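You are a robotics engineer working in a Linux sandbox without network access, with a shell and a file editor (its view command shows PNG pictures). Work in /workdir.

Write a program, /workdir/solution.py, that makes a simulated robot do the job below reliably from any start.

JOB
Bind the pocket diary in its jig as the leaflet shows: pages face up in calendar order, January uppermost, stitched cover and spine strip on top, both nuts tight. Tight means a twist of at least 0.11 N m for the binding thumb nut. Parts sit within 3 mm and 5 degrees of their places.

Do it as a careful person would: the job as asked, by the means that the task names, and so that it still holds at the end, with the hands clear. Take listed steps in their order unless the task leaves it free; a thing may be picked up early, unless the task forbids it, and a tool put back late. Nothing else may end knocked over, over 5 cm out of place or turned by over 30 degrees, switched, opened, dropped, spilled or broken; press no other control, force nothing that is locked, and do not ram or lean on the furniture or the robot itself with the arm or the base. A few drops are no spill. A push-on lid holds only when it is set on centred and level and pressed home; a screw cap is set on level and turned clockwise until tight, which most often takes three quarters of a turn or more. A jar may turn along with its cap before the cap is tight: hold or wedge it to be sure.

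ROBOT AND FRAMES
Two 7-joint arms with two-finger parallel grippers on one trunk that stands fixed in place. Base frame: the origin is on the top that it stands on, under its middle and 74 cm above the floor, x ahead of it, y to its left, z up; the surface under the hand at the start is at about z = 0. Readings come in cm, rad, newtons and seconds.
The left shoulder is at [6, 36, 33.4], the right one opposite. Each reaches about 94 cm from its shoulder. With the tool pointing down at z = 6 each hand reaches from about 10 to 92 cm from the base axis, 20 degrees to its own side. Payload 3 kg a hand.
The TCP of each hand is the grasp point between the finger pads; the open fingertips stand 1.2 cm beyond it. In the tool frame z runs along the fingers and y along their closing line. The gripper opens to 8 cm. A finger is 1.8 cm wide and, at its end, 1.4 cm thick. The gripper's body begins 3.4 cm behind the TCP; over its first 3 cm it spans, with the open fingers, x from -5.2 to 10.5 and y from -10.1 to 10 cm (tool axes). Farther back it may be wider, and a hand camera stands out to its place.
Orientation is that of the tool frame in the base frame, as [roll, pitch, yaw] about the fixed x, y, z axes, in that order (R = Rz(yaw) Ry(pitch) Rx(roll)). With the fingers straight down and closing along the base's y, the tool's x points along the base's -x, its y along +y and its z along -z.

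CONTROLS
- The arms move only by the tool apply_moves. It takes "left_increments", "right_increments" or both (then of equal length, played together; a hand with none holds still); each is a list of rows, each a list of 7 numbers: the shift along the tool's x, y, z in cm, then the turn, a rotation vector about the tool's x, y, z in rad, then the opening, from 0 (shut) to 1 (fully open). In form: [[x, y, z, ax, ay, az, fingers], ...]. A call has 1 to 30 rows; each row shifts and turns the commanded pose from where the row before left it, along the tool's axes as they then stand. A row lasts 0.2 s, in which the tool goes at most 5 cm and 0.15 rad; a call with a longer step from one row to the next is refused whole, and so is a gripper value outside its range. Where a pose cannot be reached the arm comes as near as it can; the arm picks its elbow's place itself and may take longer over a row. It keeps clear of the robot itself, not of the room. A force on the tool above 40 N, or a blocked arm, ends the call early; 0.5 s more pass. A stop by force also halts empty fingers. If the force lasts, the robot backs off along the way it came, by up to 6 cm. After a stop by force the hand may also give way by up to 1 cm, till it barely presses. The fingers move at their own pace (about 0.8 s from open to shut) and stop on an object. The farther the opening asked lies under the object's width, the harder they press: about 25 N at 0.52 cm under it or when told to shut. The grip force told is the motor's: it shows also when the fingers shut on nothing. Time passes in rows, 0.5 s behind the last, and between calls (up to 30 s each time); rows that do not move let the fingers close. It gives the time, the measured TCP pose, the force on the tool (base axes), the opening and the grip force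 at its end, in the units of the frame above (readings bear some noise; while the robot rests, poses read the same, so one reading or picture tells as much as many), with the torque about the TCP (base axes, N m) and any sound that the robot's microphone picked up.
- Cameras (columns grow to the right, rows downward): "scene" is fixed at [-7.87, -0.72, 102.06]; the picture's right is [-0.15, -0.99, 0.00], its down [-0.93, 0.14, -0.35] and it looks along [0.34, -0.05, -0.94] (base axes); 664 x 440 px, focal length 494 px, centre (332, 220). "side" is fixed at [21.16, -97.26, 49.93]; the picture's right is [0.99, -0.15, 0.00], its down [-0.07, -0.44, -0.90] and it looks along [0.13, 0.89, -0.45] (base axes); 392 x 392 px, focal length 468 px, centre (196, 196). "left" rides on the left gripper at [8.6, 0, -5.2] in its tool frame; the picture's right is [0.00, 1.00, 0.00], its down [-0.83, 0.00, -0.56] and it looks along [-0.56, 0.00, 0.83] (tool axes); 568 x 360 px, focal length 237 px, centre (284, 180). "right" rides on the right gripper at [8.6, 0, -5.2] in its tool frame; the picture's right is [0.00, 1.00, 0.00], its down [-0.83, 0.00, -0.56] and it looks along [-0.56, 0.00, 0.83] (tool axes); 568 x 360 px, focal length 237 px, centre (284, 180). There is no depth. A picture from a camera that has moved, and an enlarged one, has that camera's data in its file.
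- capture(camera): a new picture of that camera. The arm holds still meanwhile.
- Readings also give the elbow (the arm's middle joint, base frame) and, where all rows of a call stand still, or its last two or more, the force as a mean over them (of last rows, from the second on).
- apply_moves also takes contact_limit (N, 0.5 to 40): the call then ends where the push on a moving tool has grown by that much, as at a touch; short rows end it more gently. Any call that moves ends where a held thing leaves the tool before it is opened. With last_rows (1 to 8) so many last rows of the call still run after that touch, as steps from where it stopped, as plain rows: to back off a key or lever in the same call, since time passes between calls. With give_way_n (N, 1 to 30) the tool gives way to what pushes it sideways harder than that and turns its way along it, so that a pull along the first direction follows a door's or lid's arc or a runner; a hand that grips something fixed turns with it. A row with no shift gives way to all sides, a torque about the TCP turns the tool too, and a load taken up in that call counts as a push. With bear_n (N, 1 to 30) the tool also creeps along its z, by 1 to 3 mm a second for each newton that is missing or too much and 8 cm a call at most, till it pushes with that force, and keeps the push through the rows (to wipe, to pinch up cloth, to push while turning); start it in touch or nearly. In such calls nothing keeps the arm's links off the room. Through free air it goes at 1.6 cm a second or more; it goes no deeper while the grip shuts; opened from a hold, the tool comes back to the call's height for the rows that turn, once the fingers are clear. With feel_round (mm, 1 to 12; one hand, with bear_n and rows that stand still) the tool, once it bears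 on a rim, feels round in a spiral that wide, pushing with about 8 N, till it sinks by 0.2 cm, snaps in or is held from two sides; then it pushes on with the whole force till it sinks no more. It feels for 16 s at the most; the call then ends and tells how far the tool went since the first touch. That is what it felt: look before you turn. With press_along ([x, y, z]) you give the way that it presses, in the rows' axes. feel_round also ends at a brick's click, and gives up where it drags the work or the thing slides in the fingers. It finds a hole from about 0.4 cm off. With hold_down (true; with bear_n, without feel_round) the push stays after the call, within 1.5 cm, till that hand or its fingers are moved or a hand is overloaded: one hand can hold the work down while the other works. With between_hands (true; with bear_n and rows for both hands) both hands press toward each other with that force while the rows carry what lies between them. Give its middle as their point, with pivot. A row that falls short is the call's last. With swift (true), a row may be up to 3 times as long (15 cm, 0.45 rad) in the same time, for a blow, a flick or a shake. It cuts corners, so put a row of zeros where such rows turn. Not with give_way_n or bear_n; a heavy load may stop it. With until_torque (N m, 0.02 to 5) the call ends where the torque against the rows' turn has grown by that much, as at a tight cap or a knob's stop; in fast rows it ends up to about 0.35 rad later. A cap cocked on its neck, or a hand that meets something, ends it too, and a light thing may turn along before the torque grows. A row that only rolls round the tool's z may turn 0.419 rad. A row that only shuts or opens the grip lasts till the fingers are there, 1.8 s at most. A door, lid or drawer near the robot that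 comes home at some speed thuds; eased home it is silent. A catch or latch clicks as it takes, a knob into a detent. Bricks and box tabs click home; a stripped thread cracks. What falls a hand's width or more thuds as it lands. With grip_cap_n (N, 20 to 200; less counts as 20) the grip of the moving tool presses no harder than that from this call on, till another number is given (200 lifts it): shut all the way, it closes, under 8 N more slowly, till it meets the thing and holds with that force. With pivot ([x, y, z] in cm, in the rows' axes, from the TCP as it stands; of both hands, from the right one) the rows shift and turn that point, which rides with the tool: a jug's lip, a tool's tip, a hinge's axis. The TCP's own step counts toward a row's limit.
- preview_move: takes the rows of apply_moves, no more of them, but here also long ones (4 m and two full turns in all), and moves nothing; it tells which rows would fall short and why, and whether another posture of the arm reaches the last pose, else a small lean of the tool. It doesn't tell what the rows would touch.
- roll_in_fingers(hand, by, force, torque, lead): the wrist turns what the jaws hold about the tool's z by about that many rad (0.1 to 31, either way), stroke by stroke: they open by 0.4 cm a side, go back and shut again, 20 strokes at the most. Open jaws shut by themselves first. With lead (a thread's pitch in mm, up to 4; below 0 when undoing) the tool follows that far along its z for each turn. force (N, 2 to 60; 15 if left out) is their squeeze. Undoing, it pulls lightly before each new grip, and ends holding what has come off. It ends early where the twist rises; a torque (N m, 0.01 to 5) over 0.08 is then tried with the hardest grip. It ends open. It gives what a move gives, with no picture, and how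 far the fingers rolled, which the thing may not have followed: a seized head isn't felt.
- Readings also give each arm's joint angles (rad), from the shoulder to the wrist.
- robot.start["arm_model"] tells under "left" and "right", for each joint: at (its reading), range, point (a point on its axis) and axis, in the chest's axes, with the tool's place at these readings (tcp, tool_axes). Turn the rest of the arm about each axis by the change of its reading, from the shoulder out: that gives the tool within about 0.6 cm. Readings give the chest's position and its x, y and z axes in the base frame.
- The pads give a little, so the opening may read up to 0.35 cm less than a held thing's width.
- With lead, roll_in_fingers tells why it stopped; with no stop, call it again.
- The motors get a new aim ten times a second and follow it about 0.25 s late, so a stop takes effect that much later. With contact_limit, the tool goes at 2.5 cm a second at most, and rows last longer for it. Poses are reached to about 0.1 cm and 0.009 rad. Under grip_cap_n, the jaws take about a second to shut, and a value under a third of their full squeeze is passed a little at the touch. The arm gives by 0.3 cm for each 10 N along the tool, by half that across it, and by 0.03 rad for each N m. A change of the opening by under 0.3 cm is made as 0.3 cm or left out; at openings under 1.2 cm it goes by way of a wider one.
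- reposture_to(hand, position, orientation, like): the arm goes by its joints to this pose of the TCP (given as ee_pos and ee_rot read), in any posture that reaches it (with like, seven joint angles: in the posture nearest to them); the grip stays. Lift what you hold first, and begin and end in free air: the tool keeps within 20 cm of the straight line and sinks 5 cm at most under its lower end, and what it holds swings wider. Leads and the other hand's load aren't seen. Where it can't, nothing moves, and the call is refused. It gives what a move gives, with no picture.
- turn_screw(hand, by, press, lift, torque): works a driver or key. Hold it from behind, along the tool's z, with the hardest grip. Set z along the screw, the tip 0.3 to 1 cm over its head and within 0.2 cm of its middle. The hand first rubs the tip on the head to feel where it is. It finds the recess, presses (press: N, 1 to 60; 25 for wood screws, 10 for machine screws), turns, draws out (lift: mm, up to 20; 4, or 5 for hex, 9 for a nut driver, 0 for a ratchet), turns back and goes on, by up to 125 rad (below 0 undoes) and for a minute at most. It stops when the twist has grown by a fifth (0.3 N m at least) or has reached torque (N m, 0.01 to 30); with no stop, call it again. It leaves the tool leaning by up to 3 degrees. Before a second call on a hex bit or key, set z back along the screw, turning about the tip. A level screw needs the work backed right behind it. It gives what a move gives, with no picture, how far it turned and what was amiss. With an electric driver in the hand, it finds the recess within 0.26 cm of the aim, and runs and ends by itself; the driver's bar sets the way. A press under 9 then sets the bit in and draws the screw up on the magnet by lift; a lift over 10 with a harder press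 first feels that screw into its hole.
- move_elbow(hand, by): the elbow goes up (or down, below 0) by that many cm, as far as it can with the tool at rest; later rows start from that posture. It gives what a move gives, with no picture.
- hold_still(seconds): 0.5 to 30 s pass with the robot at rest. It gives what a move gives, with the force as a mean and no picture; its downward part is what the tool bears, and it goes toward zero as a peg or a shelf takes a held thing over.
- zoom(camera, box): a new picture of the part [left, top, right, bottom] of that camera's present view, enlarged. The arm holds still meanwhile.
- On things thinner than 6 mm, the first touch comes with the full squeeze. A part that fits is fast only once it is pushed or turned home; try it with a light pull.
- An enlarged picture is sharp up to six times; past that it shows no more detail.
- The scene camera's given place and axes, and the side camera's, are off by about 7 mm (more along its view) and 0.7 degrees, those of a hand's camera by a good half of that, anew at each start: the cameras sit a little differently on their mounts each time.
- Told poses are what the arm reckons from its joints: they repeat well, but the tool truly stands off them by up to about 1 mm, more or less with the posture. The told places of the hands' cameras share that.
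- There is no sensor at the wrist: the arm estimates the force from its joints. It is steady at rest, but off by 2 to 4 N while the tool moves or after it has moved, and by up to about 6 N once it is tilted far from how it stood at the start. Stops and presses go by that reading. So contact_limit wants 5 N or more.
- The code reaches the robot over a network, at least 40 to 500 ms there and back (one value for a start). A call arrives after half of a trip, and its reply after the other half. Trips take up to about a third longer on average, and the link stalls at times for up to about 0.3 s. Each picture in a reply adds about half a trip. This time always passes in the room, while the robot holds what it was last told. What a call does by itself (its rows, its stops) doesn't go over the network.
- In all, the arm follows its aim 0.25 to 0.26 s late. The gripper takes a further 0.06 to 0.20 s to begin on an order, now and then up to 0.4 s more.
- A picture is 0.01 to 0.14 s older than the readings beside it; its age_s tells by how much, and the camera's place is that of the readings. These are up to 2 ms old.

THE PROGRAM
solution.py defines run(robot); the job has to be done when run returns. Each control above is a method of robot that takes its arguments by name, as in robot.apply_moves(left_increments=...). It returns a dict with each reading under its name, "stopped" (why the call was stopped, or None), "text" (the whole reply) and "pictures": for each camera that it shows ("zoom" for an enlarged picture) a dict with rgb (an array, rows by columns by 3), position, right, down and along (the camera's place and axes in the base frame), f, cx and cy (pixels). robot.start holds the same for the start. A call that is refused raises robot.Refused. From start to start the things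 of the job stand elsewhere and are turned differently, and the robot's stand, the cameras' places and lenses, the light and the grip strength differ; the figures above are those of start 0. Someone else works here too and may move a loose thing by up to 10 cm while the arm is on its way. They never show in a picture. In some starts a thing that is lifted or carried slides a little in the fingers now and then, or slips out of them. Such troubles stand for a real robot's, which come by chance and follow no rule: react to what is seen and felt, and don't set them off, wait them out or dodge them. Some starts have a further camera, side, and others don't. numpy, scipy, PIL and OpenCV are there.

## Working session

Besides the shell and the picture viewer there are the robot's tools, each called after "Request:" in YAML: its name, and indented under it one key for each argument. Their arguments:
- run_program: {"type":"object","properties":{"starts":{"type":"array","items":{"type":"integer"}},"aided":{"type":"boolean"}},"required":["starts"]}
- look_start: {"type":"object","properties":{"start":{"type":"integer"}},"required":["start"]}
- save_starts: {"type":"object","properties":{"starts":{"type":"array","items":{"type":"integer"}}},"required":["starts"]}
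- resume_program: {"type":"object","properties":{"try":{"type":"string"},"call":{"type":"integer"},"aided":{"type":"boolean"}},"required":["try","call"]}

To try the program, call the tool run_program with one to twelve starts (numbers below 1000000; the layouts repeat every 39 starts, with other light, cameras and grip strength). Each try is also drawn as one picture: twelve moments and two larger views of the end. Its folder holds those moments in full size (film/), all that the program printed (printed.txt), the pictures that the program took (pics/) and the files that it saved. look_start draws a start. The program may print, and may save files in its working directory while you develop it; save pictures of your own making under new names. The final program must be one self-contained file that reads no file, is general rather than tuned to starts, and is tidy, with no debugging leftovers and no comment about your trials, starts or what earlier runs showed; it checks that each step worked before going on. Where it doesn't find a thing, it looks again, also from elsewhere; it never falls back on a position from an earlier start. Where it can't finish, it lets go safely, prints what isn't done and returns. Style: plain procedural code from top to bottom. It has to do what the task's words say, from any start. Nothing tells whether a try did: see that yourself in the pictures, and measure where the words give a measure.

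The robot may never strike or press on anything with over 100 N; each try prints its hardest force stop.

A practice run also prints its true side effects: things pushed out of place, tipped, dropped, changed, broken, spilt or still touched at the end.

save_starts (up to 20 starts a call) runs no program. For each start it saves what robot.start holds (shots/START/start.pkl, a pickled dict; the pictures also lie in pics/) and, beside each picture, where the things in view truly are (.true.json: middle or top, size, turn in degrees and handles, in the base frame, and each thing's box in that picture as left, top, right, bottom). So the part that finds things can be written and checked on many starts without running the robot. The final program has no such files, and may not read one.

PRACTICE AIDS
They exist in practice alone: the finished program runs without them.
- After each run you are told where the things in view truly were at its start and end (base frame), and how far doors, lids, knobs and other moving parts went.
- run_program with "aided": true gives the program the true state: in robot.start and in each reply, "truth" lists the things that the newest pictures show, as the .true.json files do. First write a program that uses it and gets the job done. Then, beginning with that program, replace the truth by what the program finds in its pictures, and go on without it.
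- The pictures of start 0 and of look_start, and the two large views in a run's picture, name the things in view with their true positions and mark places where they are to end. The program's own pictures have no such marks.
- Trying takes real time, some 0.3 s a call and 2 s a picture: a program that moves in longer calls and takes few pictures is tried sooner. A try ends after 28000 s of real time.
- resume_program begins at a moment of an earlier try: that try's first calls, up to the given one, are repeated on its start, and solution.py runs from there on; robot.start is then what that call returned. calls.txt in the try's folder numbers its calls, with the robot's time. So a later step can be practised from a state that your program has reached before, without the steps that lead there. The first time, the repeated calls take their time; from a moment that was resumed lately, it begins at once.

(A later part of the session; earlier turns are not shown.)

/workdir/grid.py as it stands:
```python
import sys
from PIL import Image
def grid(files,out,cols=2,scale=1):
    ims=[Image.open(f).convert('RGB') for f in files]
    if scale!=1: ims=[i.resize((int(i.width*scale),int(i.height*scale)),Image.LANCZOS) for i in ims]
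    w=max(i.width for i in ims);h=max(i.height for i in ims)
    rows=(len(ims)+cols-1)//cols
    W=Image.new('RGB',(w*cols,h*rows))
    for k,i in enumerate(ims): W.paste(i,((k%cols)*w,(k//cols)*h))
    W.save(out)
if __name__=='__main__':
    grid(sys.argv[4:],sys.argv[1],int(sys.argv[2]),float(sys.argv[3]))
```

Request:
run_program:
  starts: [1,2,3]
  aided: true

```text
start 1: the program ran to its end; ended at 1601 s after 1144 calls; force stops 1, the hardest at 45 N; side effects: none; picture: runs/020_start1/film.png
truly, at the start (base frame, cm): back cover middle [33.9, 1.4, 4.1], turned -99.0 degrees; purple page block middle [22.1, -38.6, 2.2], turned -88.0 degrees; orange page block middle [21.7, 12.5, 2.2], turned -99.0 degrees; blue page block middle [35.6, -29.2, 2.2], turned -88.0 degrees; yellow page block middle [20.3, 3.6, 2.2], turned -99.0 degrees; green page block middle [35.9, -38.2, 2.2], turned -88.0 degrees; pink page block middle [35.3, 10.3, 2.2], turned -99.0 degrees; stitched front cover middle [21.8, -29.7, 2.2], turned -88.0 degrees; spine strip middle [27.3, -52.2, 1.8], turned -107.0 degrees; binding thumb nut middle [42.6, -15.8, 0.6], turned 33.0 degrees; binding thumb nut middle [20.8, -21.0, 0.6], turned 60.0 degrees; leaflet middle [60.0, -27.7, 13.3], turned -76.0 degrees; gathering board middle [28.9, -33.9, 1.0], turned -88.0 degrees; strip rest middle [22.5, -50.7, 0.8], turned -107.0 degrees; gathering board middle [27.8, 6.9, 1.0], turned -99.0 degrees
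truly, at the end (base frame, cm): back cover middle [31.6, -15.0, 4.7], turned -90.0 degrees; purple page block middle [31.6, -15.0, 3.1], turned -91.0 degrees; orange page block middle [31.6, -15.0, 3.5], turned -91.0 degrees; blue page block middle [31.6, -15.0, 3.9], turned -91.0 degrees; yellow page block middle [31.6, -15.0, 4.3], turned -91.0 degrees; green page block middle [31.5, -15.0, 4.7], turned -91.0 degrees; pink page block middle [31.5, -14.9, 5.1], turned -91.0 degrees; stitched front cover middle [31.6, -15.0, 5.4], turned -91.0 degrees; spine strip middle [31.6, -13.1, 5.8], turned -91.0 degrees; binding thumb nut middle [42.6, -15.8, 0.6], turned 33.0 degrees; binding thumb nut middle [34.9, -13.1, 6.6], turned -83.0 degrees; leaflet middle [60.0, -27.7, 13.3], turned -76.0 degrees; gathering board middle [28.9, -34.0, 1.0], turned -88.0 degrees; gathering board middle [27.8, 6.9, 1.0], turned -99.0 degrees; strip rest middle [22.5, -50.7, 0.8], turned -107.0 degrees
 refine (v334,v335) nut ([42.44 -15.72 -0.01 y0.4 l0.0],0.30) d [ 0.01  0.01 -0.01] T[42.6, -15.8] z0.0 y123 l0
1591s c1135     refine (v334,v335) nut ([42.43 -15.73 -0.00 y0.4 l0.0],0.27) d [-0.01 -0.01 -0.  ] T[42.6, -15.8] z0.0 y123 l0
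1591s c1135     refine (v334,v335) nut ([42.42 -15.72 0.00 y0.4 l0.0],0.30) d [-0.01  0.01  0.  ] T[42.6, -15.8] z0.0 y123 l0
1591s c1136       ! apply_moves  stops so far: 1, the hardest at 45 N [41.73, -15.94, 4.46] F [-2.5, -1.0, 1.6] w 3.42
1592s c1136     fingers 3.44 -> 3.42 [41.73 -15.94 4.46 y15.3 l12.2]
1592s c1137       ! apply_moves  stops so far: 1, the hardest at 45 N [40.92, -16.09, 8.39] F [-3.1, 0.5, -0.1] w 3.42
1594s c1138     grip left [ 15. -12.] 0 previews 165
1594s c1139       ! apply_moves  stops so far: 1, the hardest at 45 N [40.92, -16.19, 8.43] F [-3.5, 0.1, -0.7] w 3.42
1596s c1140     spot v336 nut [42.50 -15.75 -0.00 y0.0 l0.0] T[42.6, -15.8] z0.0 y123 l0
1596s c1140     refine (v336) nut ([42.39 -15.74 -0.00 y0.1 l0.0],0.67) d [-0.11  0.01 -0.  ] T[42.6, -15.8] z0.0 y123 l0
1596s c1140     refine (v336) nut ([42.39 -15.74 -0.00 y0.1 l0.0],0.72) d [-0.01 -0.   -0.  ] T[42.6, -15.8] z0.0 y123 l0
1596s c1140     refine (v336) nut ([42.39 -15.74 -0.00 y0.1 l0.0],0.72) d [-0. -0. -0.] T[42.6, -15.8] z0.0 y123 l0
1596s c1141       ! apply_moves  stops so far: 1, the hardest at 45 N [41.75, -15.84, 4.48] F [-3.2, -0.8, -0.3] w 3.42
1598s c1142     refine (v336,v337) nut ([42.48 -15.71 -0.08 y0.1 l0.0],0.31) d [ 0.09  0.03 -0.08] T[42.6, -15.8] z0.0 y123 l0
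1598s c1142     refine (v336,v337) nut ([42.40 -15.74 -0.00 y0.1 l0.0],0.30) d [-0.08 -0.03 -0.  ] T[42.6, -15.8] z0.0 y123 l0
1598s c1142     refine (v336,v337) nut ([42.39 -15.74 -0.00 y0.1 l0.0],0.30) d [-0.01 -0.   -0.  ] T[42.6, -15.8] z0.0 y123 l0
1598s c1143       ! apply_moves  stops so far: 1, the hardest at 45 N [41.75, -15.83, 4.5] F [-3.3, -0.7, -0.3] w 3.42
1600s c1143     fingers 3.44 -> 3.42 [41.75 -15.83 4.50 y15.3 l12.3]
1600s c1144       ! apply_moves  stops so far: 1, the hardest at 45 N [40.92, -16.22, 8.37] F [-2.8, -1.1, -1.4] w 3.42
1601s c1144   = pick None
Not finished: the nut was not found or could not be picked up.
real 2719 {'n': 337, 't0': 1798121978, 'depth': 0, 'calls': 1144, 'apply_moves': 621, 't_apply_moves': 1517, 'reposture_to': 17, 't_reposture_to': 56, 'capture': 328, 't_capture': 407, 'preview_move': 165, 't_preview_move': 136, 'zoom': 9, 't_zoom': 12, 'roll_in_fingers': 4, 't_roll_in_fingers': 543} cpu 55

start 2: the program ran to its end; ended at 857 s after 471 calls; force stops 0; side effects: none; picture: runs/020_start2/film.png
truly, at the start (base frame, cm): back cover middle [34.9, 12.9, 4.1], turned -67.0 degrees; purple page block middle [27.0, -27.1, 2.2], turned -94.0 degrees; orange page block middle [18.7, 15.9, 2.2], turned -67.0 degrees; blue page block middle [41.5, -19.1, 2.2], turned -94.0 degrees; yellow page block middle [22.2, 7.6, 2.2], turned -67.0 degrees; green page block middle [40.8, -28.1, 2.2], turned -94.0 degrees; pink page block middle [31.5, 21.2, 2.2], turned -67.0 degrees; stitched front cover middle [27.7, -18.1, 2.2], turned -94.0 degrees; spine strip middle [43.7, -41.2, 1.8], turned -81.0 degrees; binding thumb nut middle [6.2, -12.9, 0.6], turned 52.0 degrees; binding thumb nut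 middle [21.8, -36.8, 0.6], turned 53.0 degrees; strip rest middle [38.8, -42.0, 0.8], turned -81.0 degrees; gathering board middle [34.2, -23.1, 1.0], turned -94.0 degrees; leaflet middle [64.7, -14.1, 13.3], turned -89.0 degrees; cotton reel middle [67.6, -55.0, 2.8], turned -90.0 degrees; cotton reel middle [62.6, -62.0, 2.8], turned -90.0 degrees
truly, at the end (base frame, cm): back cover middle [31.6, -5.0, 4.7], turned -90.0 degrees; purple page block middle [31.5, -4.9, 3.1], turned -90.0 degrees; orange page block middle [31.5, -4.9, 3.5], turned -90.0 degrees; blue page block middle [31.6, -4.9, 3.9], turned -91.0 degrees; yellow page block middle [31.6, -5.0, 4.3], turned -90.0 degrees; green page block middle [31.5, -5.0, 4.7], turned -90.0 degrees; pink page block middle [31.6, -4.9, 5.1], turned -90.0 degrees; stitched front cover middle [31.6, -5.0, 5.4], turned -90.0 degrees; spine strip middle [31.6, -3.1, 5.8], turned -90.0 degrees; binding thumb nut middle [34.9, -3.1, 6.6], turned 109.0 degrees; gathering board middle [34.2, -23.1, 1.0], turned -94.0 degrees; strip rest middle [38.8, -42.0, 0.8], turned -81.0 degrees; leaflet middle [64.7, -14.1, 13.3], turned -89.0 degrees; cotton reel middle [62.6, -62.0, 2.8], turned -90.0 degrees; cotton reel middle [67.6, -55.0, 2.8], turned -90.0 degrees
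rad; another posture of the arm reaches the last pose)
847s c462       preview left hand would fall short: row 2, 3, 4, 5, 6, 7, 8, 9 (row 2: the arm would meet the other arm; short by 0.5 cm and 0.995 rad; another posture of the arm reaches the last pose)
847s c463       preview left hand would fall short: row 2, 3, 4, 5, 6, 7, 8, 9, 10 (row 2: the arm would meet the other arm; short by 0.5 cm and 0.873 rad; no clear posture reaches the last pose from here; it does with the t
847s c464       preview left hand would fall short: row 2, 3, 4, 5, 6, 7, 8, 9, 10 (row 2: the arm would meet the other arm; short by 0.5 cm and 0.855 rad; no clear posture reaches the last pose from here; it does with the t
847s c465       preview left hand would fall short: row 2, 3, 4, 5, 6, 7, 8, 9, 10 (row 2: the arm would meet the other arm; short by 0.6 cm and 0.942 rad; no clear posture reaches the last pose from here; it does with the t
847s c466       preview left hand would fall short: row 3, 4, 5, 6 (row 3: the arm would meet the other arm; short by 3.1 cm and 0.0 rad; another posture of the arm reaches the last pose)
847s c467       preview left hand would fall short: row 2, 3, 4, 5, 6, 7, 8, 9, 10 (row 2: the arm would meet the other arm; short by 0.7 cm and 0.925 rad; no clear posture reaches the last pose from here; it does with the t
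847s c468       preview left hand would fall short: row 2, 3, 4, 5, 6, 7 (row 2: the arm would meet the other arm; short by 0.5 cm and 0.244 rad; another posture of the arm reaches the last pose)
847s c469       preview left hand would fall short: row 2, 3, 4, 5, 6, 7, 8, 9, 10 (row 2: the arm would meet the other arm; short by 0.5 cm and 0.803 rad; another posture of the arm reaches the last pose)
847s c470       preview left hand would fall short: row 2, 3, 4, 5, 6, 7, 8, 9, 10, 11 (row 2: joint 3 at its end (1 is at the shoulder); short by 0.1 cm and 0.279 rad; another posture of the arm reaches the last pose)
847s c471       preview left hand would fall short: row 3, 4, 5, 6 (row 3: the arm would meet the other arm; short by 3.7 cm and 0.0 rad; another posture of the arm reaches the last pose)
Not finished: no hand reaches the nut.
real 1810 {'n': 128, 't0': 1798121978, 'depth': 0, 'calls': 471, 'apply_moves': 220, 't_apply_moves': 723, 'reposture_to': 10, 't_reposture_to': 43, 'capture': 121, 't_capture': 205, 'preview_move': 109, 't_preview_move': 201, 'zoom': 7, 't_zoom': 11, 'roll_in_fingers': 4, 't_roll_in_fingers': 605} cpu 25

start 3: the program ran to its end; ended at 338 s after 262 calls; force stops 0; side effects: hw pages blue is still touched; picture: runs/020_start3/film.png
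truly, at the start (base frame, cm): back cover middle [43.1, 32.8, 4.1], turned -84.0 degrees; purple page block middle [20.9, -8.9, 2.2], turned -86.0 degrees; orange page block middle [28.4, 40.4, 2.2], turned -84.0 degrees; blue page block middle [34.1, 0.9, 2.2], turned -86.0 degrees; yellow page block middle [29.3, 31.4, 2.2], turned -84.0 degrees; green page block middle [34.7, -8.0, 2.2], turned -86.0 degrees; pink page block middle [42.1, 41.8, 2.2], turned -84.0 degrees; stitched front cover middle [20.3, 0.0, 2.2], turned -86.0 degrees; spine strip middle [36.6, -18.0, 1.8], turned -90.0 degrees; binding thumb nut middle [15.8, 19.8, 0.6], turned -22.0 degrees; binding thumb nut middle [19.5, -24.8, 0.6], turned 144.0 degrees; leaflet middle [64.0, 12.5, 13.3], turned -85.0 degrees; gathering board middle [35.7, 36.6, 1.0], turned -84.0 degrees; gathering board middle [27.5, -4.0, 1.0], turned -86.0 degrees; strip rest middle [31.6, -18.0, 0.8], turned -90.0 degrees; cotton reel middle [67.6, -35.0, 2.8], turned -90.0 degrees
truly, at the end (base frame, cm): back cover middle [31.6, 15.0, 4.7], turned -90.0 degrees; purple page block middle [31.6, 14.9, 3.1], turned -90.0 degrees; orange page block middle [31.6, 15.0, 3.5], turned -90.0 degrees; blue page block middle [31.7, 14.9, 8.8], turned -90.0 degrees; yellow page block middle [29.3, 31.4, 2.2], turned -84.0 degrees; green page block middle [34.7, -8.0, 2.2], turned -86.0 degrees; pink page block middle [42.1, 41.8, 2.2], turned -84.0 degrees; stitched front cover middle [20.3, 0.0, 2.2], turned -86.0 degrees; spine strip middle [36.6, -18.0, 1.8], turned -90.0 degrees; binding thumb nut middle [15.8, 19.8, 0.6], turned -22.0 degrees; binding thumb nut middle [19.5, -24.8, 0.6], turned 144.0 degrees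; gathering board middle [27.5, -4.0, 1.0], turned -86.0 degrees; gathering board middle [35.7, 36.6, 1.0], turned -84.0 degrees; leaflet middle [64.0, 12.5, 13.3], turned -85.0 degrees; strip rest middle [31.6, -18.0, 0.8], turned -90.0 degrees
 7.14 y-0.5 l0.2],0.95) d [-0.06 -0.02 -0.  ] T[31.6, 14.8] z7.1 y0 l1
321s c243     refine (v95) jig ([31.60 14.80 0.00 y-0.6 l0.0],0.98) d [ 0.02 -0.03  0.  ] 
321s c244       ! apply_moves stopped in row 3 (left hand): touch; the commanded  [31.68, 14.57, 7.57] F [2.0, 0.0, -0.7] w 5.4
323s c245     refine (v96) blue p ([31.61 14.67 6.91 y-0.3 l2.0],0.95) d [-0.02  0.03  0.11] T[31.6, 14.8] z6.7 y0 l3
325s c247     refine (v97) blue p ([31.61 14.74 8.71 y-0.3 l2.3],1.00) d [ 0.04 -0.01 -0.02] T[31.6, 14.8] z8.6 y0 l3
325s c247     refine (v97) jig ([31.59 14.84 0.00 y-0.5 l0.0],0.99) d [-0.01  0.04 -0.  ] 
327s c249     refine (v98) blue p ([31.64 14.77 8.05 y-0.3 l0.3],1.00) d [-0.03 -0.    0.04] T[31.7, 14.9] z8.0 y0 l1
327s c249     refine (v98) jig ([31.58 14.81 0.00 y-0.6 l0.0],0.98) d [-0.01 -0.02  0.  ] 
328s c251     refine (v99) blue p ([31.70 14.77 7.48 y-0.8 l0.3],1.00) d [ 0.03 -0.02 -0.  ] T[31.7, 14.9] z7.5 y0 l0
328s c251     refine (v99) jig ([31.62 14.81 0.00 y-0.5 l0.0],0.99) d [0.04 0.   0.  ] 
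330s c253     refine (v100) blue p ([31.60 14.72 7.12 y-0.3 l0.4],0.97) d [0.   0.03 0.01] T[31.6, 14.8] z7.1 y0 l1
330s c253     refine (v100) jig ([31.62 14.84 0.00 y-0.5 l0.0],0.97) d [0.   0.03 0.  ] 
331s c255     refine (v101) blue p ([31.68 14.79 7.20 y-0.8 l0.3],0.95) d [-0.04 -0.    0.01] T[31.7, 14.9] z7.2 y0 l1
331s c255     refine (v101) jig ([31.54 14.85 0.00 y-0.5 l0.0],0.99) d [-0.09  0.01  0.  ] 
333s c257     refine (v102) blue p ([31.59 14.80 7.20 y-0.3 l0.3],1.00) d [ 0.01 -0.01 -0.01] T[31.6, 14.9] z7.2 y0 l0
333s c257     refine (v102) jig ([31.62 14.84 0.00 y-0.4 l0.0],0.98) d [ 0.08 -0.01  0.  ] 
334s c259     refine (v103) blue p ([31.63 14.75 7.07 y-0.3 l0.4],0.99) d [-0.01  0.01 -0.01] T[31.6, 14.8] z7.1 y0 l0
334s c259     refine (v103) jig ([31.55 14.85 0.00 y-0.5 l0.0],0.91) d [-0.06  0.01  0.  ] 
334s c260       ! apply_moves stopped in row 4 (left hand): touch; the commanded  [31.68, 14.72, 7.32] F [1.4, 0.6, -0.4] w 5.4
336s c261     refine (v104) blue p ([31.62 14.77 6.66 y-0.4 l0.5],0.95) d [ 0.01 -0.02 -0.01] T[31.6, 14.9] z6.6 y0 l1
338s c262   = thread False
338s c262   set_down blue page block [0.07 0.06 0.73 y0.2 l0.1]
Not finished: there is no free place for the blue page block.
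real 604 {'n': 104, 't0': 1798121978, 'depth': 0, 'calls': 262, 'apply_moves': 136, 't_apply_moves': 387, 'reposture_to': 5, 't_reposture_to': 20, 'capture': 104, 't_capture': 168, 'preview_move': 17, 't_preview_move': 15} cpu 15
```

```bash
cd /workdir; for d in runs/02[0-2]*; do echo $d; grep "grip\|!\|Not fin\|real\|False\|None\|preview\|Error" $d/printed.txt | grep -v "= stack None" | cut -c1-230; done
```

```text
runs/020_start1
62s c39     grip left [0. 0.] 0 previews 11
88s c57       ! apply_moves stopped in row 6 (left hand): touch; the commanded  [31.56, -14.95, 3.74] F [-2.4, -1.9, -0.3] w 5.74
93s c62       preview left hand would fall short: row 3, 4, 5, 6, 7, 8, 9, 10 (row 3: the arm would meet the other arm; short by 4.4 cm and 0.611 rad; another posture of the arm reaches the last pose)
93s c63       preview left hand would fall short: row 3, 4, 5, 6, 7, 8, 9, 10 (row 3: the arm would meet the other arm; short by 4.3 cm and 0.593 rad; another posture of the arm reaches the last pose)
93s c64       preview left hand would fall short: row 3, 4, 5, 6, 7, 8, 9, 10 (row 3: the arm would meet the other arm; short by 3.3 cm and 0.436 rad; another posture of the arm reaches the last pose)
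93s c65       preview left hand would fall short: row 3, 4, 5, 6, 7, 8, 9, 10 (row 3: the arm would meet the other arm; short by 4.4 cm and 0.593 rad; another posture of the arm reaches the last pose)
93s c66       preview left hand would fall short: row 2, 3, 4, 5, 6, 7, 8, 9 (row 2: the arm would meet the other arm; short by 0.5 cm and 0.017 rad; another posture of the arm reaches the last pose)
93s c67       preview left hand would fall short: row 2, 3, 4, 5, 6, 7, 8, 9 (row 2: the arm would meet the other arm; short by 1.6 cm and 0.017 rad; another posture of the arm reaches the last pose)
93s c68       preview left hand would fall short: row 3, 4, 5, 6, 7, 8, 9, 10 (row 3: the arm would meet the other arm; short by 2.5 cm and 0.349 rad; another posture of the arm reaches the last pose)
103s c71     grip right [ 0. 40.] 0 previews 19
134s c94     grip right [0. 0.] 0 previews 20
169s c123     grip right [0. 0.] 0 previews 21
198s c146     grip right [0. 0.] 0 previews 22
227s c169     grip right [0. 0.] 0 previews 23
257s c192     grip right [0. 0.] 0 previews 24
291s c222       ! apply_moves  right hand out of reach, approached as far as the arm can: row 2 (row 2: the arm would meet the robot's body; short by 3.2 cm and 0.0 rad) [31.58, -15.08, 9.91] F [1.3, -1.1, -2.1] w 6.73
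294s c223       ! reposture_to stopped (right hand): the force on the tool passed stops so far: 1, the hardest at 45 N [34.36, -21.64, 7.01] F [0.4, -2.4, 4.0] w 6.7
295s c224       preview left hand would fall short: row 9, 10, 11, 12, 13, 14, 15, 16, 17, 18, 19 (row 9: the arm would meet the other arm; short by 7.6 cm and 0.279 rad; no clear posture reaches the last pose from here; it 
295s c225       preview left hand would fall short: row 9, 10, 11, 12, 13, 14, 15, 16, 17, 18, 19 (row 9: the arm would meet the other arm; short by 7.6 cm and 0.279 rad; no clear posture reaches the last pose from here; it 
295s c226       preview left hand would fall short: row 9, 10, 11, 12, 13, 14, 15, 16, 17, 18, 19 (row 9: the arm would meet the other arm; short by 7.6 cm and 0.279 rad; another posture of the arm reaches the last pose)
295s c227       preview left hand would fall short: row 9, 10, 11, 12, 13, 14, 15, 16, 17, 18, 19 (row 9: the arm would meet the other arm; short by 7.6 cm and 0.279 rad; no clear posture reaches the last pose from here; it 
295s c228       preview left hand would fall short: row 9, 10, 11, 12, 13, 14, 15, 16, 17, 18, 19 (row 9: the arm would meet the other arm; short by 7.4 cm and 0.087 rad; no clear posture reaches the last pose from here; it 
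295s c229       preview left hand would fall short: row 9, 10, 11, 12, 13, 14, 15, 16, 17, 18, 19 (row 9: the arm would meet the other arm; short by 9.5 cm and 0.122 rad; no clear posture reaches the last pose from here; it 
295s c230     grip right [ 0. 40.] 0 previews 31
295s c231       ! apply_moves  stops so far: 1, the hardest at 45 N [26.1, -29.43, 8.13] F [0.7, -2.9, 0.6] w 7.45
300s c233       ! apply_moves  stops so far: 1, the hardest at 45 N [23.95, -29.59, 5.05] F [0.4, -1.1, -0.8] w 7.45
303s c235       ! apply_moves  stops so far: 1, the hardest at 45 N [22.04, -29.66, 2.83] F [1.0, -2.3, 1.7] w 7.45
306s c236       ! apply_moves  stops so far: 1, the hardest at 45 N [22.04, -29.68, 2.82] F [0.9, -2.4, 1.8] w 5.74
308s c238       ! apply_moves  stops so far: 1, the hardest at 45 N [22.07, -29.69, 3.84] F [0.2, -1.8, -1.6] w 5.74
310s c239       ! apply_moves  stops so far: 1, the hardest at 45 N [26.57, -29.4, 8.09] F [2.3, -2.5, -0.7] w 5.74
311s c240       ! apply_moves  stops so far: 1, the hardest at 45 N [31.81, -14.93, 10.22] F [0.7, -2.5, -0.2] w 5.74
313s c242       ! apply_moves  stops so far: 1, the hardest at 45 N [31.86, -14.98, 8.91] F [0.9, -2.4, 1.2] w 5.74
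315s c244       ! apply_moves  stops so far: 1, the hardest at 45 N [31.97, -15.04, 8.34] F [0.9, -1.8, -0.5] w 5.74
317s c246       ! apply_moves  stops so far: 1, the hardest at 45 N [31.81, -14.94, 8.05] F [0.8, -2.3, -1.3] w 5.74
318s c248       ! apply_moves  stops so far: 1, the hardest at 45 N [31.92, -14.95, 8.07] F [0.1, -1.9, -1.1] w 5.74
319s c250       ! apply_moves stopped in row 5 (right hand): touch; the commande stops so far: 1, the hardest at 45 N [31.94, -14.95, 7.46] F [1.2, -1.5, -2.1] w 5.74
322s c252       ! apply_moves  stops so far: 1, the hardest at 45 N [31.94, -14.96, 9.57] F [0.4, -2.6, -0.6] w 5.74
323s c254       ! apply_moves  stops so far: 1, the hardest at 45 N [31.89, -15.03, 8.87] F [0.4, -2.3, 0.1] w 5.74
325s c256       ! apply_moves  stops so far: 1, the hardest at 45 N [31.86, -14.94, 8.41] F [1.1, -2.3, 1.1] w 5.74
326s c258       ! apply_moves  stops so far: 1, the hardest at 45 N [31.86, -14.97, 8.03] F [1.9, -1.6, -0.8] w 5.74
328s c260       ! apply_moves  stops so far: 1, the hardest at 45 N [31.83, -14.95, 7.07] F [1.1, -2.3, -0.2] w 5.74
330s c262       ! apply_moves  stops so far: 1, the hardest at 45 N [31.83, -14.95, 7.08] F [1.1, -2.4, 0.1] w 7.05
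332s c263       ! apply_moves  stops so far: 1, the hardest at 45 N [31.89, -14.93, 9.79] F [0.2, -2.1, -0.2] w 7.05
333s c265     grip right [0. 0.] 0 previews 32
333s c266       ! apply_moves  stops so far: 1, the hardest at 45 N [30.14, -52.79, 9.3] F [0.4, -1.2, -1.3] w 3.25
339s c268     grip right [0. 0.] 0 previews 33
339s c269       ! apply_moves  stops so far: 1, the hardest at 45 N [27.33, -52.23, 9.36] F [1.4, -2.3, -0.5] w 3.25
343s c271       ! apply_moves  stops so far: 1, the hardest at 45 N [27.4, -52.29, 5.33] F [0.5, -1.9, 0.5] w 3.25
346s c273       ! apply_moves  stops so far: 1, the hardest at 45 N [27.46, -52.16, 2.35] F [-0.5, -1.3, 0.1] w 3.25
350s c274       ! apply_moves  stops so far: 1, the hardest at 45 N [27.44, -52.15, 2.36] F [-0.8, -1.8, -1.0] w 1.42
351s c276       ! apply_moves  stops so far: 1, the hardest at 45 N [27.43, -52.13, 3.35] F [1.0, -2.2, -0.2] w 1.42
352s c277       ! apply_moves  stops so far: 1, the hardest at 45 N [27.42, -52.27, 9.35] F [0.4, -1.4, -1.1] w 1.42
354s c278       ! apply_moves  stops so far: 1, the hardest at 45 N [31.31, -13.05, 9.97] F [-0.3, -2.6, -0.6] w 1.42
358s c280       ! apply_moves  stops so far: 1, the hardest at 45 N [31.74, -13.06, 8.85] F [0.2, -1.2, -0.5] w 1.42
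360s c282       ! apply_moves  stops so far: 1, the hardest at 45 N [31.76, -13.04, 8.28] F [-0.6, -0.3, -0.8] w 1.42
361s c284       ! apply_moves  stops so far: 1, the hardest at 45 N [31.73, -13.06, 7.9] F [-0.7, -1.5, -0.4] w 1.42
363s c286       ! apply_moves  stops so far: 1, the hardest at 45 N [31.76, -13.13, 6.99] F [2.4, -1.6, 0.6] w 1.42
365s c288       ! apply_moves  stops so far: 1, the hardest at 45 N [31.75, -13.12, 6.98] F [2.3, -1.6, 0.7] w 2.73
366s c289       ! apply_moves  stops so far: 1, the hardest at 45 N [31.85, -13.04, 9.79] F [0.1, -1.5, -1.5] w 2.73
368s c291      ! apply_moves  stops so far: 1, the hardest at 45 N [40.03, -35.97, 24.11] F [-0.6, -1.4, -0.4] w 2.73
371s c292      ! reposture_to  stops so far: 1, the hardest at 45 N [18.98, -84.04, 36.05] F [0.8, -1.2, -1.7] w 2.73
374s c294     grip left [ 15. -12.] 0 previews 34
374s c295       ! apply_moves  stops so far: 1, the hardest at 45 N [37.23, -0.46, 12.67] F [-1.3, 1.4, -1.4] w 3.42
382s c296       ! apply_moves  stops so far: 1, the hardest at 45 N [40.67, -16.08, 8.32] F [-1.4, -0.2, 1.1] w 3.42
384s c298       ! apply_moves  stops so far: 1, the hardest at 45 N [41.9, -15.92, 4.56] F [-1.9, 0.4, -0.7] w 3.42
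387s c300       ! apply_moves  stops so far: 1, the hardest at 45 N [41.89, -15.92, 4.55] F [-1.9, 0.4, -0.7] w 3.42
389s c301       ! apply_moves  stops so far: 1, the hardest at 45 N [41.04, -16.14, 8.4] F [-0.4, -0.3, 1.2] w 3.42
391s c302     grip left [ 15. -12.] 0 previews 35
391s c303       ! apply_moves  stops so far: 1, the hardest at 45 N [41.02, -16.14, 8.37] F [-2.3, 0.0, 1.5] w 3.42
392s c305       ! apply_moves  stops so far: 1, the hardest at 45 N [41.86, -15.94, 4.46] F [-2.7, -0.4, 0.5] w 3.42
395s c307       ! apply_moves  stops so far: 1, the hardest at 45 N [41.85, -15.94, 4.45] F [-2.8, -0.4, 0.4] w 3.42
397s c308       ! apply_moves  stops so far: 1, the hardest at 45 N [41.08, -16.11, 8.41] F [-2.8, -1.2, 0.0] w 3.42
398s c309     grip left [ 15. -12.] 0 previews 36
398s c310       ! apply_moves  stops so far: 1, the hardest at 45 N [41.07, -16.1, 8.45] F [-2.9, -1.6, 0.6] w 3.42
400s c312       ! apply_moves  stops so far: 1, the hardest at 45 N [41.88, -15.94, 4.46] F [-2.6, -0.6, 2.1] w 3.42
402s c314       ! apply_moves  stops so far: 1, the hardest at 45 N [41.85, -15.94, 4.46] F [-2.6, -0.5, 2.0] w 3.42
404s c315       ! apply_moves  stops so far: 1, the hardest at 45 N [41.12, -16.16, 8.42] F [-1.7, 0.8, -0.8] w 3.42
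405s c316     grip left [ 15. -12.] 0 previews 37
405s c317       ! apply_moves  stops so far: 1, the hardest at 45 N [41.0, -16.11, 8.4] F [-2.3, 0.5, -0.1] w 3.42
407s c319       ! apply_moves  stops so far: 1, the hardest at 45 N [41.91, -15.96, 4.55] F [-1.4, 1.2, 0.9] w 3.42
410s c321       ! apply_moves  stops so far: 1, the hardest at 45 N [41.89, -15.96, 4.55] F [-1.5, 0.9, 0.8] w 3.42
411s c322       ! apply_moves  stops so far: 1, the hardest at 45 N [41.07, -16.07, 8.31] F [-0.9, 0.6, -0.7] w 3.42
412s c322   = pick None
412s c323       ! apply_moves  stops so far: 1, the hardest at 45 N [40.1, 35.89, 24.18] F [-1.8, -1.0, -0.5] w 3.42
416s c324       ! reposture_to  stops so far: 1, the hardest at 45 N [19.15, 83.96, 36.03] F [-2.4, 0.1, -1.7] w 3.42
419s c326     grip left [ 15. -12.] 0 previews 38
419s c327       ! apply_moves  stops so far: 1, the hardest at 45 N [37.31, -0.49, 12.73] F [-1.4, -0.9, -0.3] w 3.42
428s c328       ! apply_moves  stops so far: 1, the hardest at 45 N [40.68, -16.09, 8.46] F [-1.7, -0.4, 1.0] w 3.42
430s c330       ! apply_moves  stops so far: 1, the hardest at 45 N [41.86, -15.93, 4.47] F [-0.5, 1.2, -0.4] w 3.42
433s c332       ! apply_moves  stops so far: 1, the hardest at 45 N [41.85, -15.94, 4.5] F [-0.5, 1.2, -0.5] w 3.42
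434s c333       ! apply_moves  stops so far: 1, the hardest at 45 N [41.1, -16.09, 8.46] F [-2.9, 0.9, -1.0] w 3.42
435s c334     grip left [ 15. -12.] 0 previews 39
435s c335       ! apply_moves  stops so far: 1, the hardest at 45 N [41.01, -16.17, 8.29] F [-0.6, 1.6, 1.3] w 3.42
437s c337       ! apply_moves  stops so far: 1, the hardest at 45 N [41.84, -15.94, 4.56] F [-1.8, 0.7, -0.4] w 3.42
440s c339       ! apply_moves  stops so far: 1, the hardest at 45 N [41.83, -15.93, 4.54] F [-1.7, 0.6, -0.4] w 3.42
441s c340       ! apply_moves  stops so far: 1, the hardest at 45 N [41.13, -16.11, 8.36] F [-1.8, -0.1, -1.7] w 3.42
442s c341     grip left [ 15. -12.] 0 previews 40
442s c342       ! apply_moves  stops so far: 1, the hardest at 45 N [41.03, -16.2, 8.48] F [-1.9, 0.8, 0.7] w 3.42
444s c344       ! apply_moves  stops so far: 1, the hardest at 45 N [41.84, -15.96, 4.46] F [-1.8, 1.0, 0.9] w 3.42
447s c346       ! apply_moves  stops so far: 1, the hardest at 45 N [41.85, -15.96, 4.49] F [-1.7, 0.9, 0.9] w 3.42
448s c347       ! apply_moves  stops so far: 1, the hardest at 45 N [41.16, -16.11, 8.41] F [-1.6, 0.9, -0.9] w 3.42
449s c348     grip left [ 15. -12.] 0 previews 41
449s c349       ! apply_moves  stops so far: 1, the hardest at 45 N [41.08, -16.18, 8.45] F [-1.2, 1.1, 1.0] w 3.42
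451s c351       ! apply_moves  stops so far: 1, the hardest at 45 N [41.89, -15.89, 4.44] F [-1.9, 0.3, 0.5] w 3.42
454s c353       ! apply_moves  stops so far: 1, the hardest at 45 N [41.88, -15.9, 4.47] F [-1.9, 0.3, 0.4] w 3.42
455s c354       ! apply_moves  stops so far: 1, the hardest at 45 N [41.08, -16.28, 8.35] F [-0.6, -0.5, 0.0] w 3.42
456s c354   = pick None
456s c355       ! apply_moves  stops so far: 1, the hardest at 45 N [40.03, 36.03, 24.07] F [-1.0, -0.3, 0.4] w 3.42
461s c356       ! reposture_to  stops so far: 1, the hardest at 45 N [18.97, 84.07, 36.0] F [-1.6, -1.5, -0.8] w 3.42
463s c358     grip left [ 15. -12.] 0 previews 42
463s c359       ! apply_moves  stops so far: 1, the hardest at 45 N [37.16, -0.54, 12.81] F [-1.2, -1.0, -0.2] w 3.42
471s c360       ! apply_moves  stops so far: 1, the hardest at 45 N [40.61, -16.22, 8.48] F [-2.2, -2.2, 1.0] w 3.42
473s c362       ! apply_moves  stops so far: 1, the hardest at 45 N [41.9, -15.95, 4.48] F [-1.5, -0.9, -1.0] w 3.42
476s c364       ! apply_moves  stops so far: 1, the hardest at 45 N [41.9, -15.95, 4.49] F [-1.6, -0.9, -1.1] w 3.42
477s c365       ! apply_moves  stops so far: 1, the hardest at 45 N [41.03, -16.1, 8.42] F [-2.0, 0.2, -1.3] w 3.42
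478s c366     grip left [ 15. -12.] 0 previews 43
478s c367       ! apply_moves  stops so far: 1, the hardest at 45 N [41.13, -16.05, 8.38] F [-2.7, 0.6, 1.8] w 3.42
480s c369       ! apply_moves  stops so far: 1, the hardest at 45 N [41.88, -15.93, 4.45] F [-2.6, 0.8, -1.1] w 3.42
483s c371       ! apply_moves  stops so far: 1, the hardest at 45 N [41.89, -15.95, 4.49] F [-2.6, 0.9, -1.1] w 3.42
484s c372       ! apply_moves  stops so far: 1, the hardest at 45 N [41.1, -16.14, 8.44] F [-3.2, -1.2, -1.4] w 3.42
485s c373     grip left [ 15. -12.] 0 previews 44
485s c374       ! apply_moves  stops so far: 1, the hardest at 45 N [40.97, -16.2, 8.42] F [-2.3, 0.7, 0.2] w 3.42
487s c376       ! apply_moves  stops so far: 1, the hardest at 45 N [41.93, -15.86, 4.45] F [-2.2, 0.3, -0.8] w 3.42
490s c378       ! apply_moves  stops so far: 1, the hardest at 45 N [41.96, -15.84, 4.46] F [-1.8, 0.3, -0.9] w 3.42
492s c379       ! apply_moves  stops so far: 1, the hardest at 45 N [41.05, -16.11, 8.43] F [-1.5, 0.2, -0.4] w 3.42
493s c380     grip left [ 15. -12.] 0 previews 45
493s c381       ! apply_moves  stops so far: 1, the hardest at 45 N [41.06, -16.15, 8.42] F [-1.4, 0.8, 0.6] w 3.42
494s c383       ! apply_moves  stops so far: 1, the hardest at 45 N [41.96, -15.9, 4.43] F [-1.9, -0.6, 0.0] w 3.42
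497s c385       ! apply_moves  stops so far: 1, the hardest at 45 N [41.95, -15.91, 4.46] F [-1.9, -0.5, 0.0] w 3.42
499s c386       ! apply_moves  stops so far: 1, the hardest at 45 N [41.09, -16.07, 8.52] F [-0.1, 0.2, -1.7] w 3.42
500s c386   = pick None
< truncated lines 134-733 >
.... 0.] 0 previews 53
506s c339        ! apply_moves stopped in row 7 (left hand): touch; the commanded  [39.89, 6.07, 1.31] F [0.1, 0.2, -1.6] w 1.71
512s c342   = start_nut None
512s c342    spot v107 nut None 
518s c346     grip left [0. 0.] 0 previews 59
548s c365        ! apply_moves stopped in row 7 (left hand): touch; the commanded  [43.9, 17.96, 1.35] F [-0.3, 0.4, -0.2] w 1.71
554s c368   = start_nut None
554s c368    spot v113 nut None 
561s c372     grip left [0. 0.] 0 previews 65
589s c392       ! apply_moves stopped in row 9 (left hand): touch; the commanded  [34.77, -3.15, 8.11] F [-1.4, -1.5, 0.6] w 1.71
593s c393       ! roll_in_fingers  fingers rolled: 12.566 | strokes: 5 [34.83, -3.07, 7.92] F [-1.1, 0.3, -1.6] w 2.81
633s c393    = roll (False,2.00)
633s c394       ! apply_moves  left hand out of reach, approached as far as the arm can: row 18 (row 18: joint 7 at its end (1 is at the shoulder); short by 0.0 cm and 0.122 rad) [34.93, -3.12, 7.95] F [-1.6, 0.4, -2.1] w 2.81
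638s c395       ! apply_moves  left hand out of reach, approached as far as the arm can: row 1 (row 1: joint 7 at its end (1 is at the shoulder); short by 0.0 cm and 0.122 rad) [34.92, -3.11, 7.94] F [-1.3, 0.4, -2.0] w 2.81
639s c396       ! roll_in_fingers  fingers rolled: 12.566 | strokes: 6 [34.86, -3.05, 7.67] F [1.0, -1.4, -1.6] w 2.81
696s c396    = roll (False,2.00)
701s c399       ! roll_in_fingers  fingers rolled: 12.566 | strokes: 5 [34.81, -3.08, 7.62] F [-1.2, -0.2, -1.5] w 2.84
741s c399    = roll (False,2.00)
741s c400       ! apply_moves  left hand out of reach, approached as far as the arm can: row 18 (row 18: joint 7 at its end (1 is at the shoulder); short by 0.0 cm and 0.122 rad) [34.88, -3.06, 7.63] F [-1.8, -0.3, -2.0] w 2.84
746s c401       ! apply_moves  left hand out of reach, approached as far as the arm can: row 1 (row 1: joint 7 at its end (1 is at the shoulder); short by 0.0 cm and 0.122 rad) [34.86, -3.07, 7.61] F [-1.8, -0.4, -2.0] w 2.84
747s c402       ! roll_in_fingers the twist at the wrist rose to the torque asked fo fingers rolled: 5.096 | strokes: 4 [34.85, -3.07, 7.42] F [-2.0, -0.6, -1.5] w 2.81
781s c403       ! apply_moves  left hand out of reach, approached as far as the arm can: row 15 (row 15: joint 7 at its end (1 is at the shoulder); short by 0.0 cm and 0.122 rad) [34.76, -3.27, 7.58] F [1.4, -0.9, -1.7] w 2.81
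785s c404       ! apply_moves  left hand out of reach, approached as far as the arm can: row 1 (row 1: joint 7 at its end (1 is at the shoulder); short by 0.0 cm and 0.122 rad) [34.78, -3.26, 7.58] F [1.4, -0.4, -1.7] w 2.81
790s c408       ! apply_moves  left hand out of reach, approached as far as the arm can: row 1 (row 1: joint 7 at its end (1 is at the shoulder); short by 0.0 cm and 0.07 rad) [34.85, -3.17, 7.52] F [0.4, 0.1, 0.1] w 1.71
797s c413       ! apply_moves  left hand out of reach, approached as far as the arm can: row 1 (row 1: joint 7 at its end (1 is at the shoulder); short by 0.0 cm and 0.052 rad) [34.73, -3.12, 7.38] F [1.3, -0.8, -0.4] w 1.71
803s c418       ! apply_moves  left hand out of reach, approached as far as the arm can: row 1 (row 1: joint 7 at its end (1 is at the shoulder); short by 0.0 cm and 0.052 rad) [34.75, -3.21, 7.38] F [0.3, -1.6, -0.7] w 1.71
807s c420   = tighten None
807s c421    spot v118 nut None 
807s c422       ! apply_moves  left hand out of reach, approached as far as the arm can: row 2 (row 2: joint 7 at its end (1 is at the shoulder); short by 3.4 cm and 0.087 rad) [34.94, -3.11, 10.43] F [-0.2, -0.1, -2.2] w 3.02
815s c424    spot v126 nut None 
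815s c425    spot v127 nut None 
828s c431       preview left hand would fall short: row 10, 11, 12, 13, 14, 15 (row 10: the arm would meet the other arm; short by 3.4 cm and 0.052 rad; no clear posture reaches the last pose from here; it does with the tool
828s c432       preview left hand would fall short: row 10, 11, 12, 13, 14, 15 (row 10: the arm would meet the other arm; short by 3.1 cm and 0.105 rad; no clear posture reaches the last pose from here; it does with the tool
828s c433       preview left hand would fall short: row 10, 11, 12, 13, 14, 15 (row 10: the arm would meet the other arm; short by 3.0 cm and 0.105 rad; no clear posture reaches the last pose from here; it does with the tool
828s c434       preview left hand would fall short: row 10, 11, 12, 13, 14, 15 (row 10: the arm would meet the other arm; short by 3.1 cm and 0.105 rad; no clear posture reaches the last pose from here; it does with the tool
828s c435       preview left hand would fall short: row 10, 11, 12, 13, 14, 15 (row 10: the arm would meet the other arm; short by 3.2 cm and 0.122 rad; no clear posture reaches the last pose from here; it does with the tool
828s c436       preview left hand would fall short: row 10, 11, 12, 13, 14, 15 (row 10: the arm would meet the other arm; short by 3.2 cm and 0.14 rad; no clear posture reaches the last pose from here; it does with the tool 
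828s c437       preview left hand would fall short: row 10, 11, 12, 13, 14, 15 (row 10: the arm would meet the other arm; short by 3.4 cm and 0.14 rad; no clear posture reaches the last pose from here; it does with the tool 
828s c438       preview left hand would fall short: row 11, 12, 14, 15 (row 11: the arm would meet the other arm; short by 4.8 cm and 0.0 rad; no clear posture reaches the last pose from here; it does with the tool turned by
828s c439       preview left hand would fall short: row 10, 11, 12, 13, 14, 15 (row 10: the arm would meet the other arm; short by 6.9 cm and 0.105 rad; no clear posture reaches the last pose from here; it does with the tool
828s c440       preview left hand would fall short: row 13 (row 13: the arm would meet the robot's body; short by 0.7 cm and 0.0 rad; another posture of the arm reaches the last pose)
828s c441       preview left hand would fall short: row 11 (row 11: the arm would meet the other arm; short by 1.7 cm and 0.0 rad; another posture of the arm reaches the last pose)
828s c442       preview left hand would fall short: row 10 (row 10: the arm would meet the other arm; short by 0.8 cm and 0.035 rad; another posture of the arm reaches the last pose)
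828s c443       preview left hand would fall short: row 10, 11, 14 (row 10: the arm would meet the other arm; short by 2.3 cm and 0.087 rad; another posture of the arm reaches the last pose)
828s c444       preview left hand would fall short: row 10, 11, 12, 13, 14, 15 (row 10: the arm would meet the other arm; short by 2.3 cm and 0.087 rad; no clear posture reaches the last pose from here; it does with the tool
828s c445       preview left hand would fall short: row 10, 11, 12, 13, 14, 15 (row 10: the arm would meet the other arm; short by 5.7 cm and 0.227 rad; no clear posture reaches the last pose from here; it does with the tool
828s c446       preview left hand would fall short: row 13 (row 13: the arm would meet the robot's body; short by 1.0 cm and 0.0 rad; another posture of the arm reaches the last pose)
828s c447       preview left hand would fall short: row 10, 11, 12, 13, 14, 15 (row 10: the arm would meet the other arm; short by 5.7 cm and 0.244 rad; no clear posture reaches the last pose from here; it does with the tool
828s c448     grip left [30. 28.] 0 previews 88
843s c450       ! apply_moves  left hand out of reach, approached as far as the arm can: row 10 (row 10: the arm would meet the other arm; short by 3.6 cm and 0.0 rad) [28.18, -34.83, 8.94] F [0.4, -0.7, -1.4] w 3.42
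847s c451       preview left hand would fall short: row 2, 3, 4, 5, 6, 7, 8 (row 2: the arm would meet the other arm; short by 1.0 cm and 0.698 rad; no clear posture reaches the last pose from here; it does with the tool tur
847s c452       preview left hand would fall short: row 2, 3, 4, 5, 6, 7, 8, 9 (row 2: the arm would meet the other arm; short by 0.6 cm and 0.873 rad; no clear posture reaches the last pose from here; it does with the tool 
847s c453       preview left hand would fall short: row 2, 3, 4, 5, 6, 7, 8, 9 (row 2: the arm would meet the other arm; short by 0.5 cm and 0.855 rad; no clear posture reaches the last pose from here; it does with the tool 
847s c454       preview left hand would fall short: row 2, 3, 4, 5, 6, 7, 8, 9, 10 (row 2: the arm would meet the other arm; short by 0.4 cm and 0.733 rad; no clear posture reaches the last pose from here; it does with the t
847s c455       preview left hand would fall short: row 2, 3, 4, 5, 6, 7, 8, 9, 10 (row 2: the arm would meet the other arm; short by 0.4 cm and 0.646 rad; no clear posture reaches the last pose from here; it does with the t
847s c456       preview left hand would fall short: row 2, 3, 4, 5, 6, 7, 8, 9, 10 (row 2: the arm would meet the other arm; short by 0.4 cm and 0.733 rad; no clear posture reaches the last pose from here; it does with the t
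847s c457       preview left hand would fall short: row 2, 3, 4, 5, 6, 7, 8, 9, 10 (row 2: the arm would meet the other arm; short by 0.4 cm and 0.768 rad; no clear posture reaches the last pose from here; it does with the t
847s c458       preview left hand would fall short: row 2, 3, 4, 5, 6, 7 (row 2: the arm would meet the other arm; short by 0.6 cm and 0.332 rad; no clear posture reaches the last pose from here; it does with the tool turned
847s c459       preview left hand would fall short: row 2, 3, 4, 5, 6, 7, 8 (row 2: the arm would meet the other arm; short by 1.3 cm and 0.541 rad; no clear posture reaches the last pose from here; it does with the tool tur
847s c460       preview left hand would fall short: row 2, 3, 4, 5, 6, 7, 8, 9 (row 2: the arm would meet the other arm; short by 0.3 cm and 0.873 rad; another posture of the arm reaches the last pose)
847s c461       preview left hand would fall short: row 2, 3, 4, 5, 6, 7, 8, 9 (row 2: the arm would meet the other arm; short by 0.4 cm and 0.942 rad; another posture of the arm reaches the last pose)
847s c462       preview left hand would fall short: row 2, 3, 4, 5, 6, 7, 8, 9 (row 2: the arm would meet the other arm; short by 0.5 cm and 0.995 rad; another posture of the arm reaches the last pose)
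847s c463       preview left hand would fall short: row 2, 3, 4, 5, 6, 7, 8, 9, 10 (row 2: the arm would meet the other arm; short by 0.5 cm and 0.873 rad; no clear posture reaches the last pose from here; it does with the t
847s c464       preview left hand would fall short: row 2, 3, 4, 5, 6, 7, 8, 9, 10 (row 2: the arm would meet the other arm; short by 0.5 cm and 0.855 rad; no clear posture reaches the last pose from here; it does with the t
847s c465       preview left hand would fall short: row 2, 3, 4, 5, 6, 7, 8, 9, 10 (row 2: the arm would meet the other arm; short by 0.6 cm and 0.942 rad; no clear posture reaches the last pose from here; it does with the t
847s c466       preview left hand would fall short: row 3, 4, 5, 6 (row 3: the arm would meet the other arm; short by 3.1 cm and 0.0 rad; another posture of the arm reaches the last pose)
847s c467       preview left hand would fall short: row 2, 3, 4, 5, 6, 7, 8, 9, 10 (row 2: the arm would meet the other arm; short by 0.7 cm and 0.925 rad; no clear posture reaches the last pose from here; it does with the t
847s c468       preview left hand would fall short: row 2, 3, 4, 5, 6, 7 (row 2: the arm would meet the other arm; short by 0.5 cm and 0.244 rad; another posture of the arm reaches the last pose)
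847s c469       preview left hand would fall short: row 2, 3, 4, 5, 6, 7, 8, 9, 10 (row 2: the arm would meet the other arm; short by 0.5 cm and 0.803 rad; another posture of the arm reaches the last pose)
847s c470       preview left hand would fall short: row 2, 3, 4, 5, 6, 7, 8, 9, 10, 11 (row 2: joint 3 at its end (1 is at the shoulder); short by 0.1 cm and 0.279 rad; another posture of the arm reaches the last pose)
847s c471       preview left hand would fall short: row 3, 4, 5, 6 (row 3: the arm would meet the other arm; short by 3.7 cm and 0.0 rad; another posture of the arm reaches the last pose)
Not finished: no hand reaches the nut.
real 1810 {'n': 128, 't0': 1798121978, 'depth': 0, 'calls': 471, 'apply_moves': 220, 't_apply_moves': 723, 'reposture_to': 10, 't_reposture_to': 43, 'capture': 121, 't_capture': 205, 'preview_move': 109, 't_preview_move': 201, 'zo
runs/020_start3
66s c39     grip left [0. 0.] 0 previews 11
93s c57       ! apply_moves stopped in row 6 (left hand): touch; the commanded  [31.49, 14.81, 3.7] F [1.0, 0.6, -2.1] w 5.72
99s c62     grip left [0. 0.] 0 previews 12
124s c80       ! apply_moves stopped in row 4 (left hand): touch; the commanded  [31.58, 14.73, 7.36] F [0.1, -0.3, 0.1] w 5.4
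132s c90       ! apply_moves stopped in row 4 (left hand): touch; the commanded  [31.63, 14.71, 7.32] F [-0.1, -0.5, 1.0] w 5.4
141s c100       ! apply_moves stopped in row 4 (left hand): touch; the commanded  [31.56, 14.77, 7.33] F [0.4, -0.7, -0.8] w 5.4
150s c110       ! apply_moves stopped in row 4 (left hand): touch; the commanded  [31.5, 14.77, 7.23] F [1.2, 0.0, 0.6] w 5.4
154s c112   = thread False
160s c116       ! apply_moves stopped in row 5 (left hand): touch; the commanded  [31.85, -30.05, 1.22] F [0.7, -0.6, -1.3] w 5.4
166s c119    spot v1 purple None 
175s c123     grip right [0. 0.] 0 previews 14
183s c126     grip right [0. 0.] 0 previews 15
190s c131       ! apply_moves stopped in row 11 (right hand): touch; the command  [32.09, -30.13, 1.25] F [-1.2, 0.8, 0.2] w 7.2
226s c154     grip left [ 0. 15.] 0 previews 16
242s c163       ! apply_moves  left hand out of reach, approached as far as the arm can: row 1 (row 1: the arm would meet the robot's body; short by 2.6 cm and 0.0 rad) [28.57, 40.28, 4.24] F [1.7, 0.3, -0.6] w 5.4
253s c174       ! apply_moves stopped in row 4 (left hand): touch; the commanded  [31.58, 14.81, 7.51] F [0.7, 1.2, 0.2] w 5.4
261s c184       ! apply_moves stopped in row 4 (left hand): touch; the commanded  [31.64, 14.76, 7.54] F [1.1, 0.9, 1.2] w 5.4
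270s c194       ! apply_moves stopped in row 7 (left hand): touch; the commanded  [31.51, 14.78, 6.95] F [1.1, 1.7, 2.6] w 5.4
275s c199     grip left [0. 0.] 0 previews 17
298s c217       ! apply_moves stopped in row 4 (left hand): touch; the commanded  [31.67, 14.69, 7.45] F [1.8, 1.0, 0.1] w 5.44
313s c234       ! apply_moves stopped in row 4 (left hand): touch; the commanded  [31.73, 14.71, 7.51] F [2.3, -0.8, 0.6] w 5.44
321s c244       ! apply_moves stopped in row 3 (left hand): touch; the commanded  [31.68, 14.57, 7.57] F [2.0, 0.0, -0.7] w 5.4
334s c260       ! apply_moves stopped in row 4 (left hand): touch; the commanded  [31.68, 14.72, 7.32] F [1.4, 0.6, -0.4] w 5.4
338s c262   = thread False
Not finished: there is no free place for the blue page block.
real 604 {'n': 104, 't0': 1798121978, 'depth': 0, 'calls': 262, 'apply_moves': 136, 't_apply_moves': 387, 'reposture_to': 5, 't_reposture_to': 20, 'capture': 104, 't_capture': 168, 'preview_move': 17, 't_preview_move': 15} cpu 15
```

```bash
cd /workdir; ls runs/020_start1/film; grep -n "c21[5-9]\|c22[0-3]" runs/020_start1/printed.txt | cut -c1-150; python3 grid.py view/a.png 3 .8 $(ls runs/020_start1/film/*.png | head -3) $(ls runs/020_start2/film/*.png | tail -3)
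```

```text
00_0s.png
01_53s.png
02_100s.png
03_166s.png
04_261s.png
05_395s.png
06_579s.png
07_706s.png
08_837s.png
09_1113s.png
10_1341s.png
11_1601s.png
219:285s c215     refine (v78) pink p ([31.51 -15.00 7.20 y0.2 l0.2],1.00) d [-0.02  0.01 -0.02] T[31.5, -15.0] z7.3 y0 l0
220:285s c215     refine (v78) jig ([31.54 -15.01 -0.00 y0.2 l0.0],0.96) d [-0.02  0.02 -0.  ] 
221:288s c218     refine (v79) pink p ([31.64 -14.95 5.31 y0.1 l0.1],0.96) d [ 0.06 -0.02 -0.01] T[31.6, -14.9] z5.4 y0 l0
222:290s c219     fingers 6.7 -> 6.73 [31.53 -14.95 6.18 y0.2 l0.0]
223:291s c220   = thread True
224:291s c221    refine (v80) pink p ([31.70 -14.96 4.74 y0.1 l0.6],0.93) d [ 0.11  0.   -0.16] T[31.6, -15.0] z4.9 y0 l0
225:291s c221   = is_seated True
226:291s c221  = stack None
227:291s c221  stack front cover
228:291s c221    spot v1 front  [21.50 -29.50 2.00 y0.0 l0.0] T[21.8, -29.7] z2.0 y2 l0
229:291s c221   pick front cover [21.50 -29.50 2.00 y0.0 l0.0]
230:291s c222       ! apply_moves  right hand out of reach, approached as far as the arm can: row 2 (row 2: the arm would meet the robot's body; short
231:294s c223       ! reposture_to stopped (right hand): the force on the tool passed stops so far: 1, the hardest at 45 N [34.36, -21.64, 7.01] F [0.
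```

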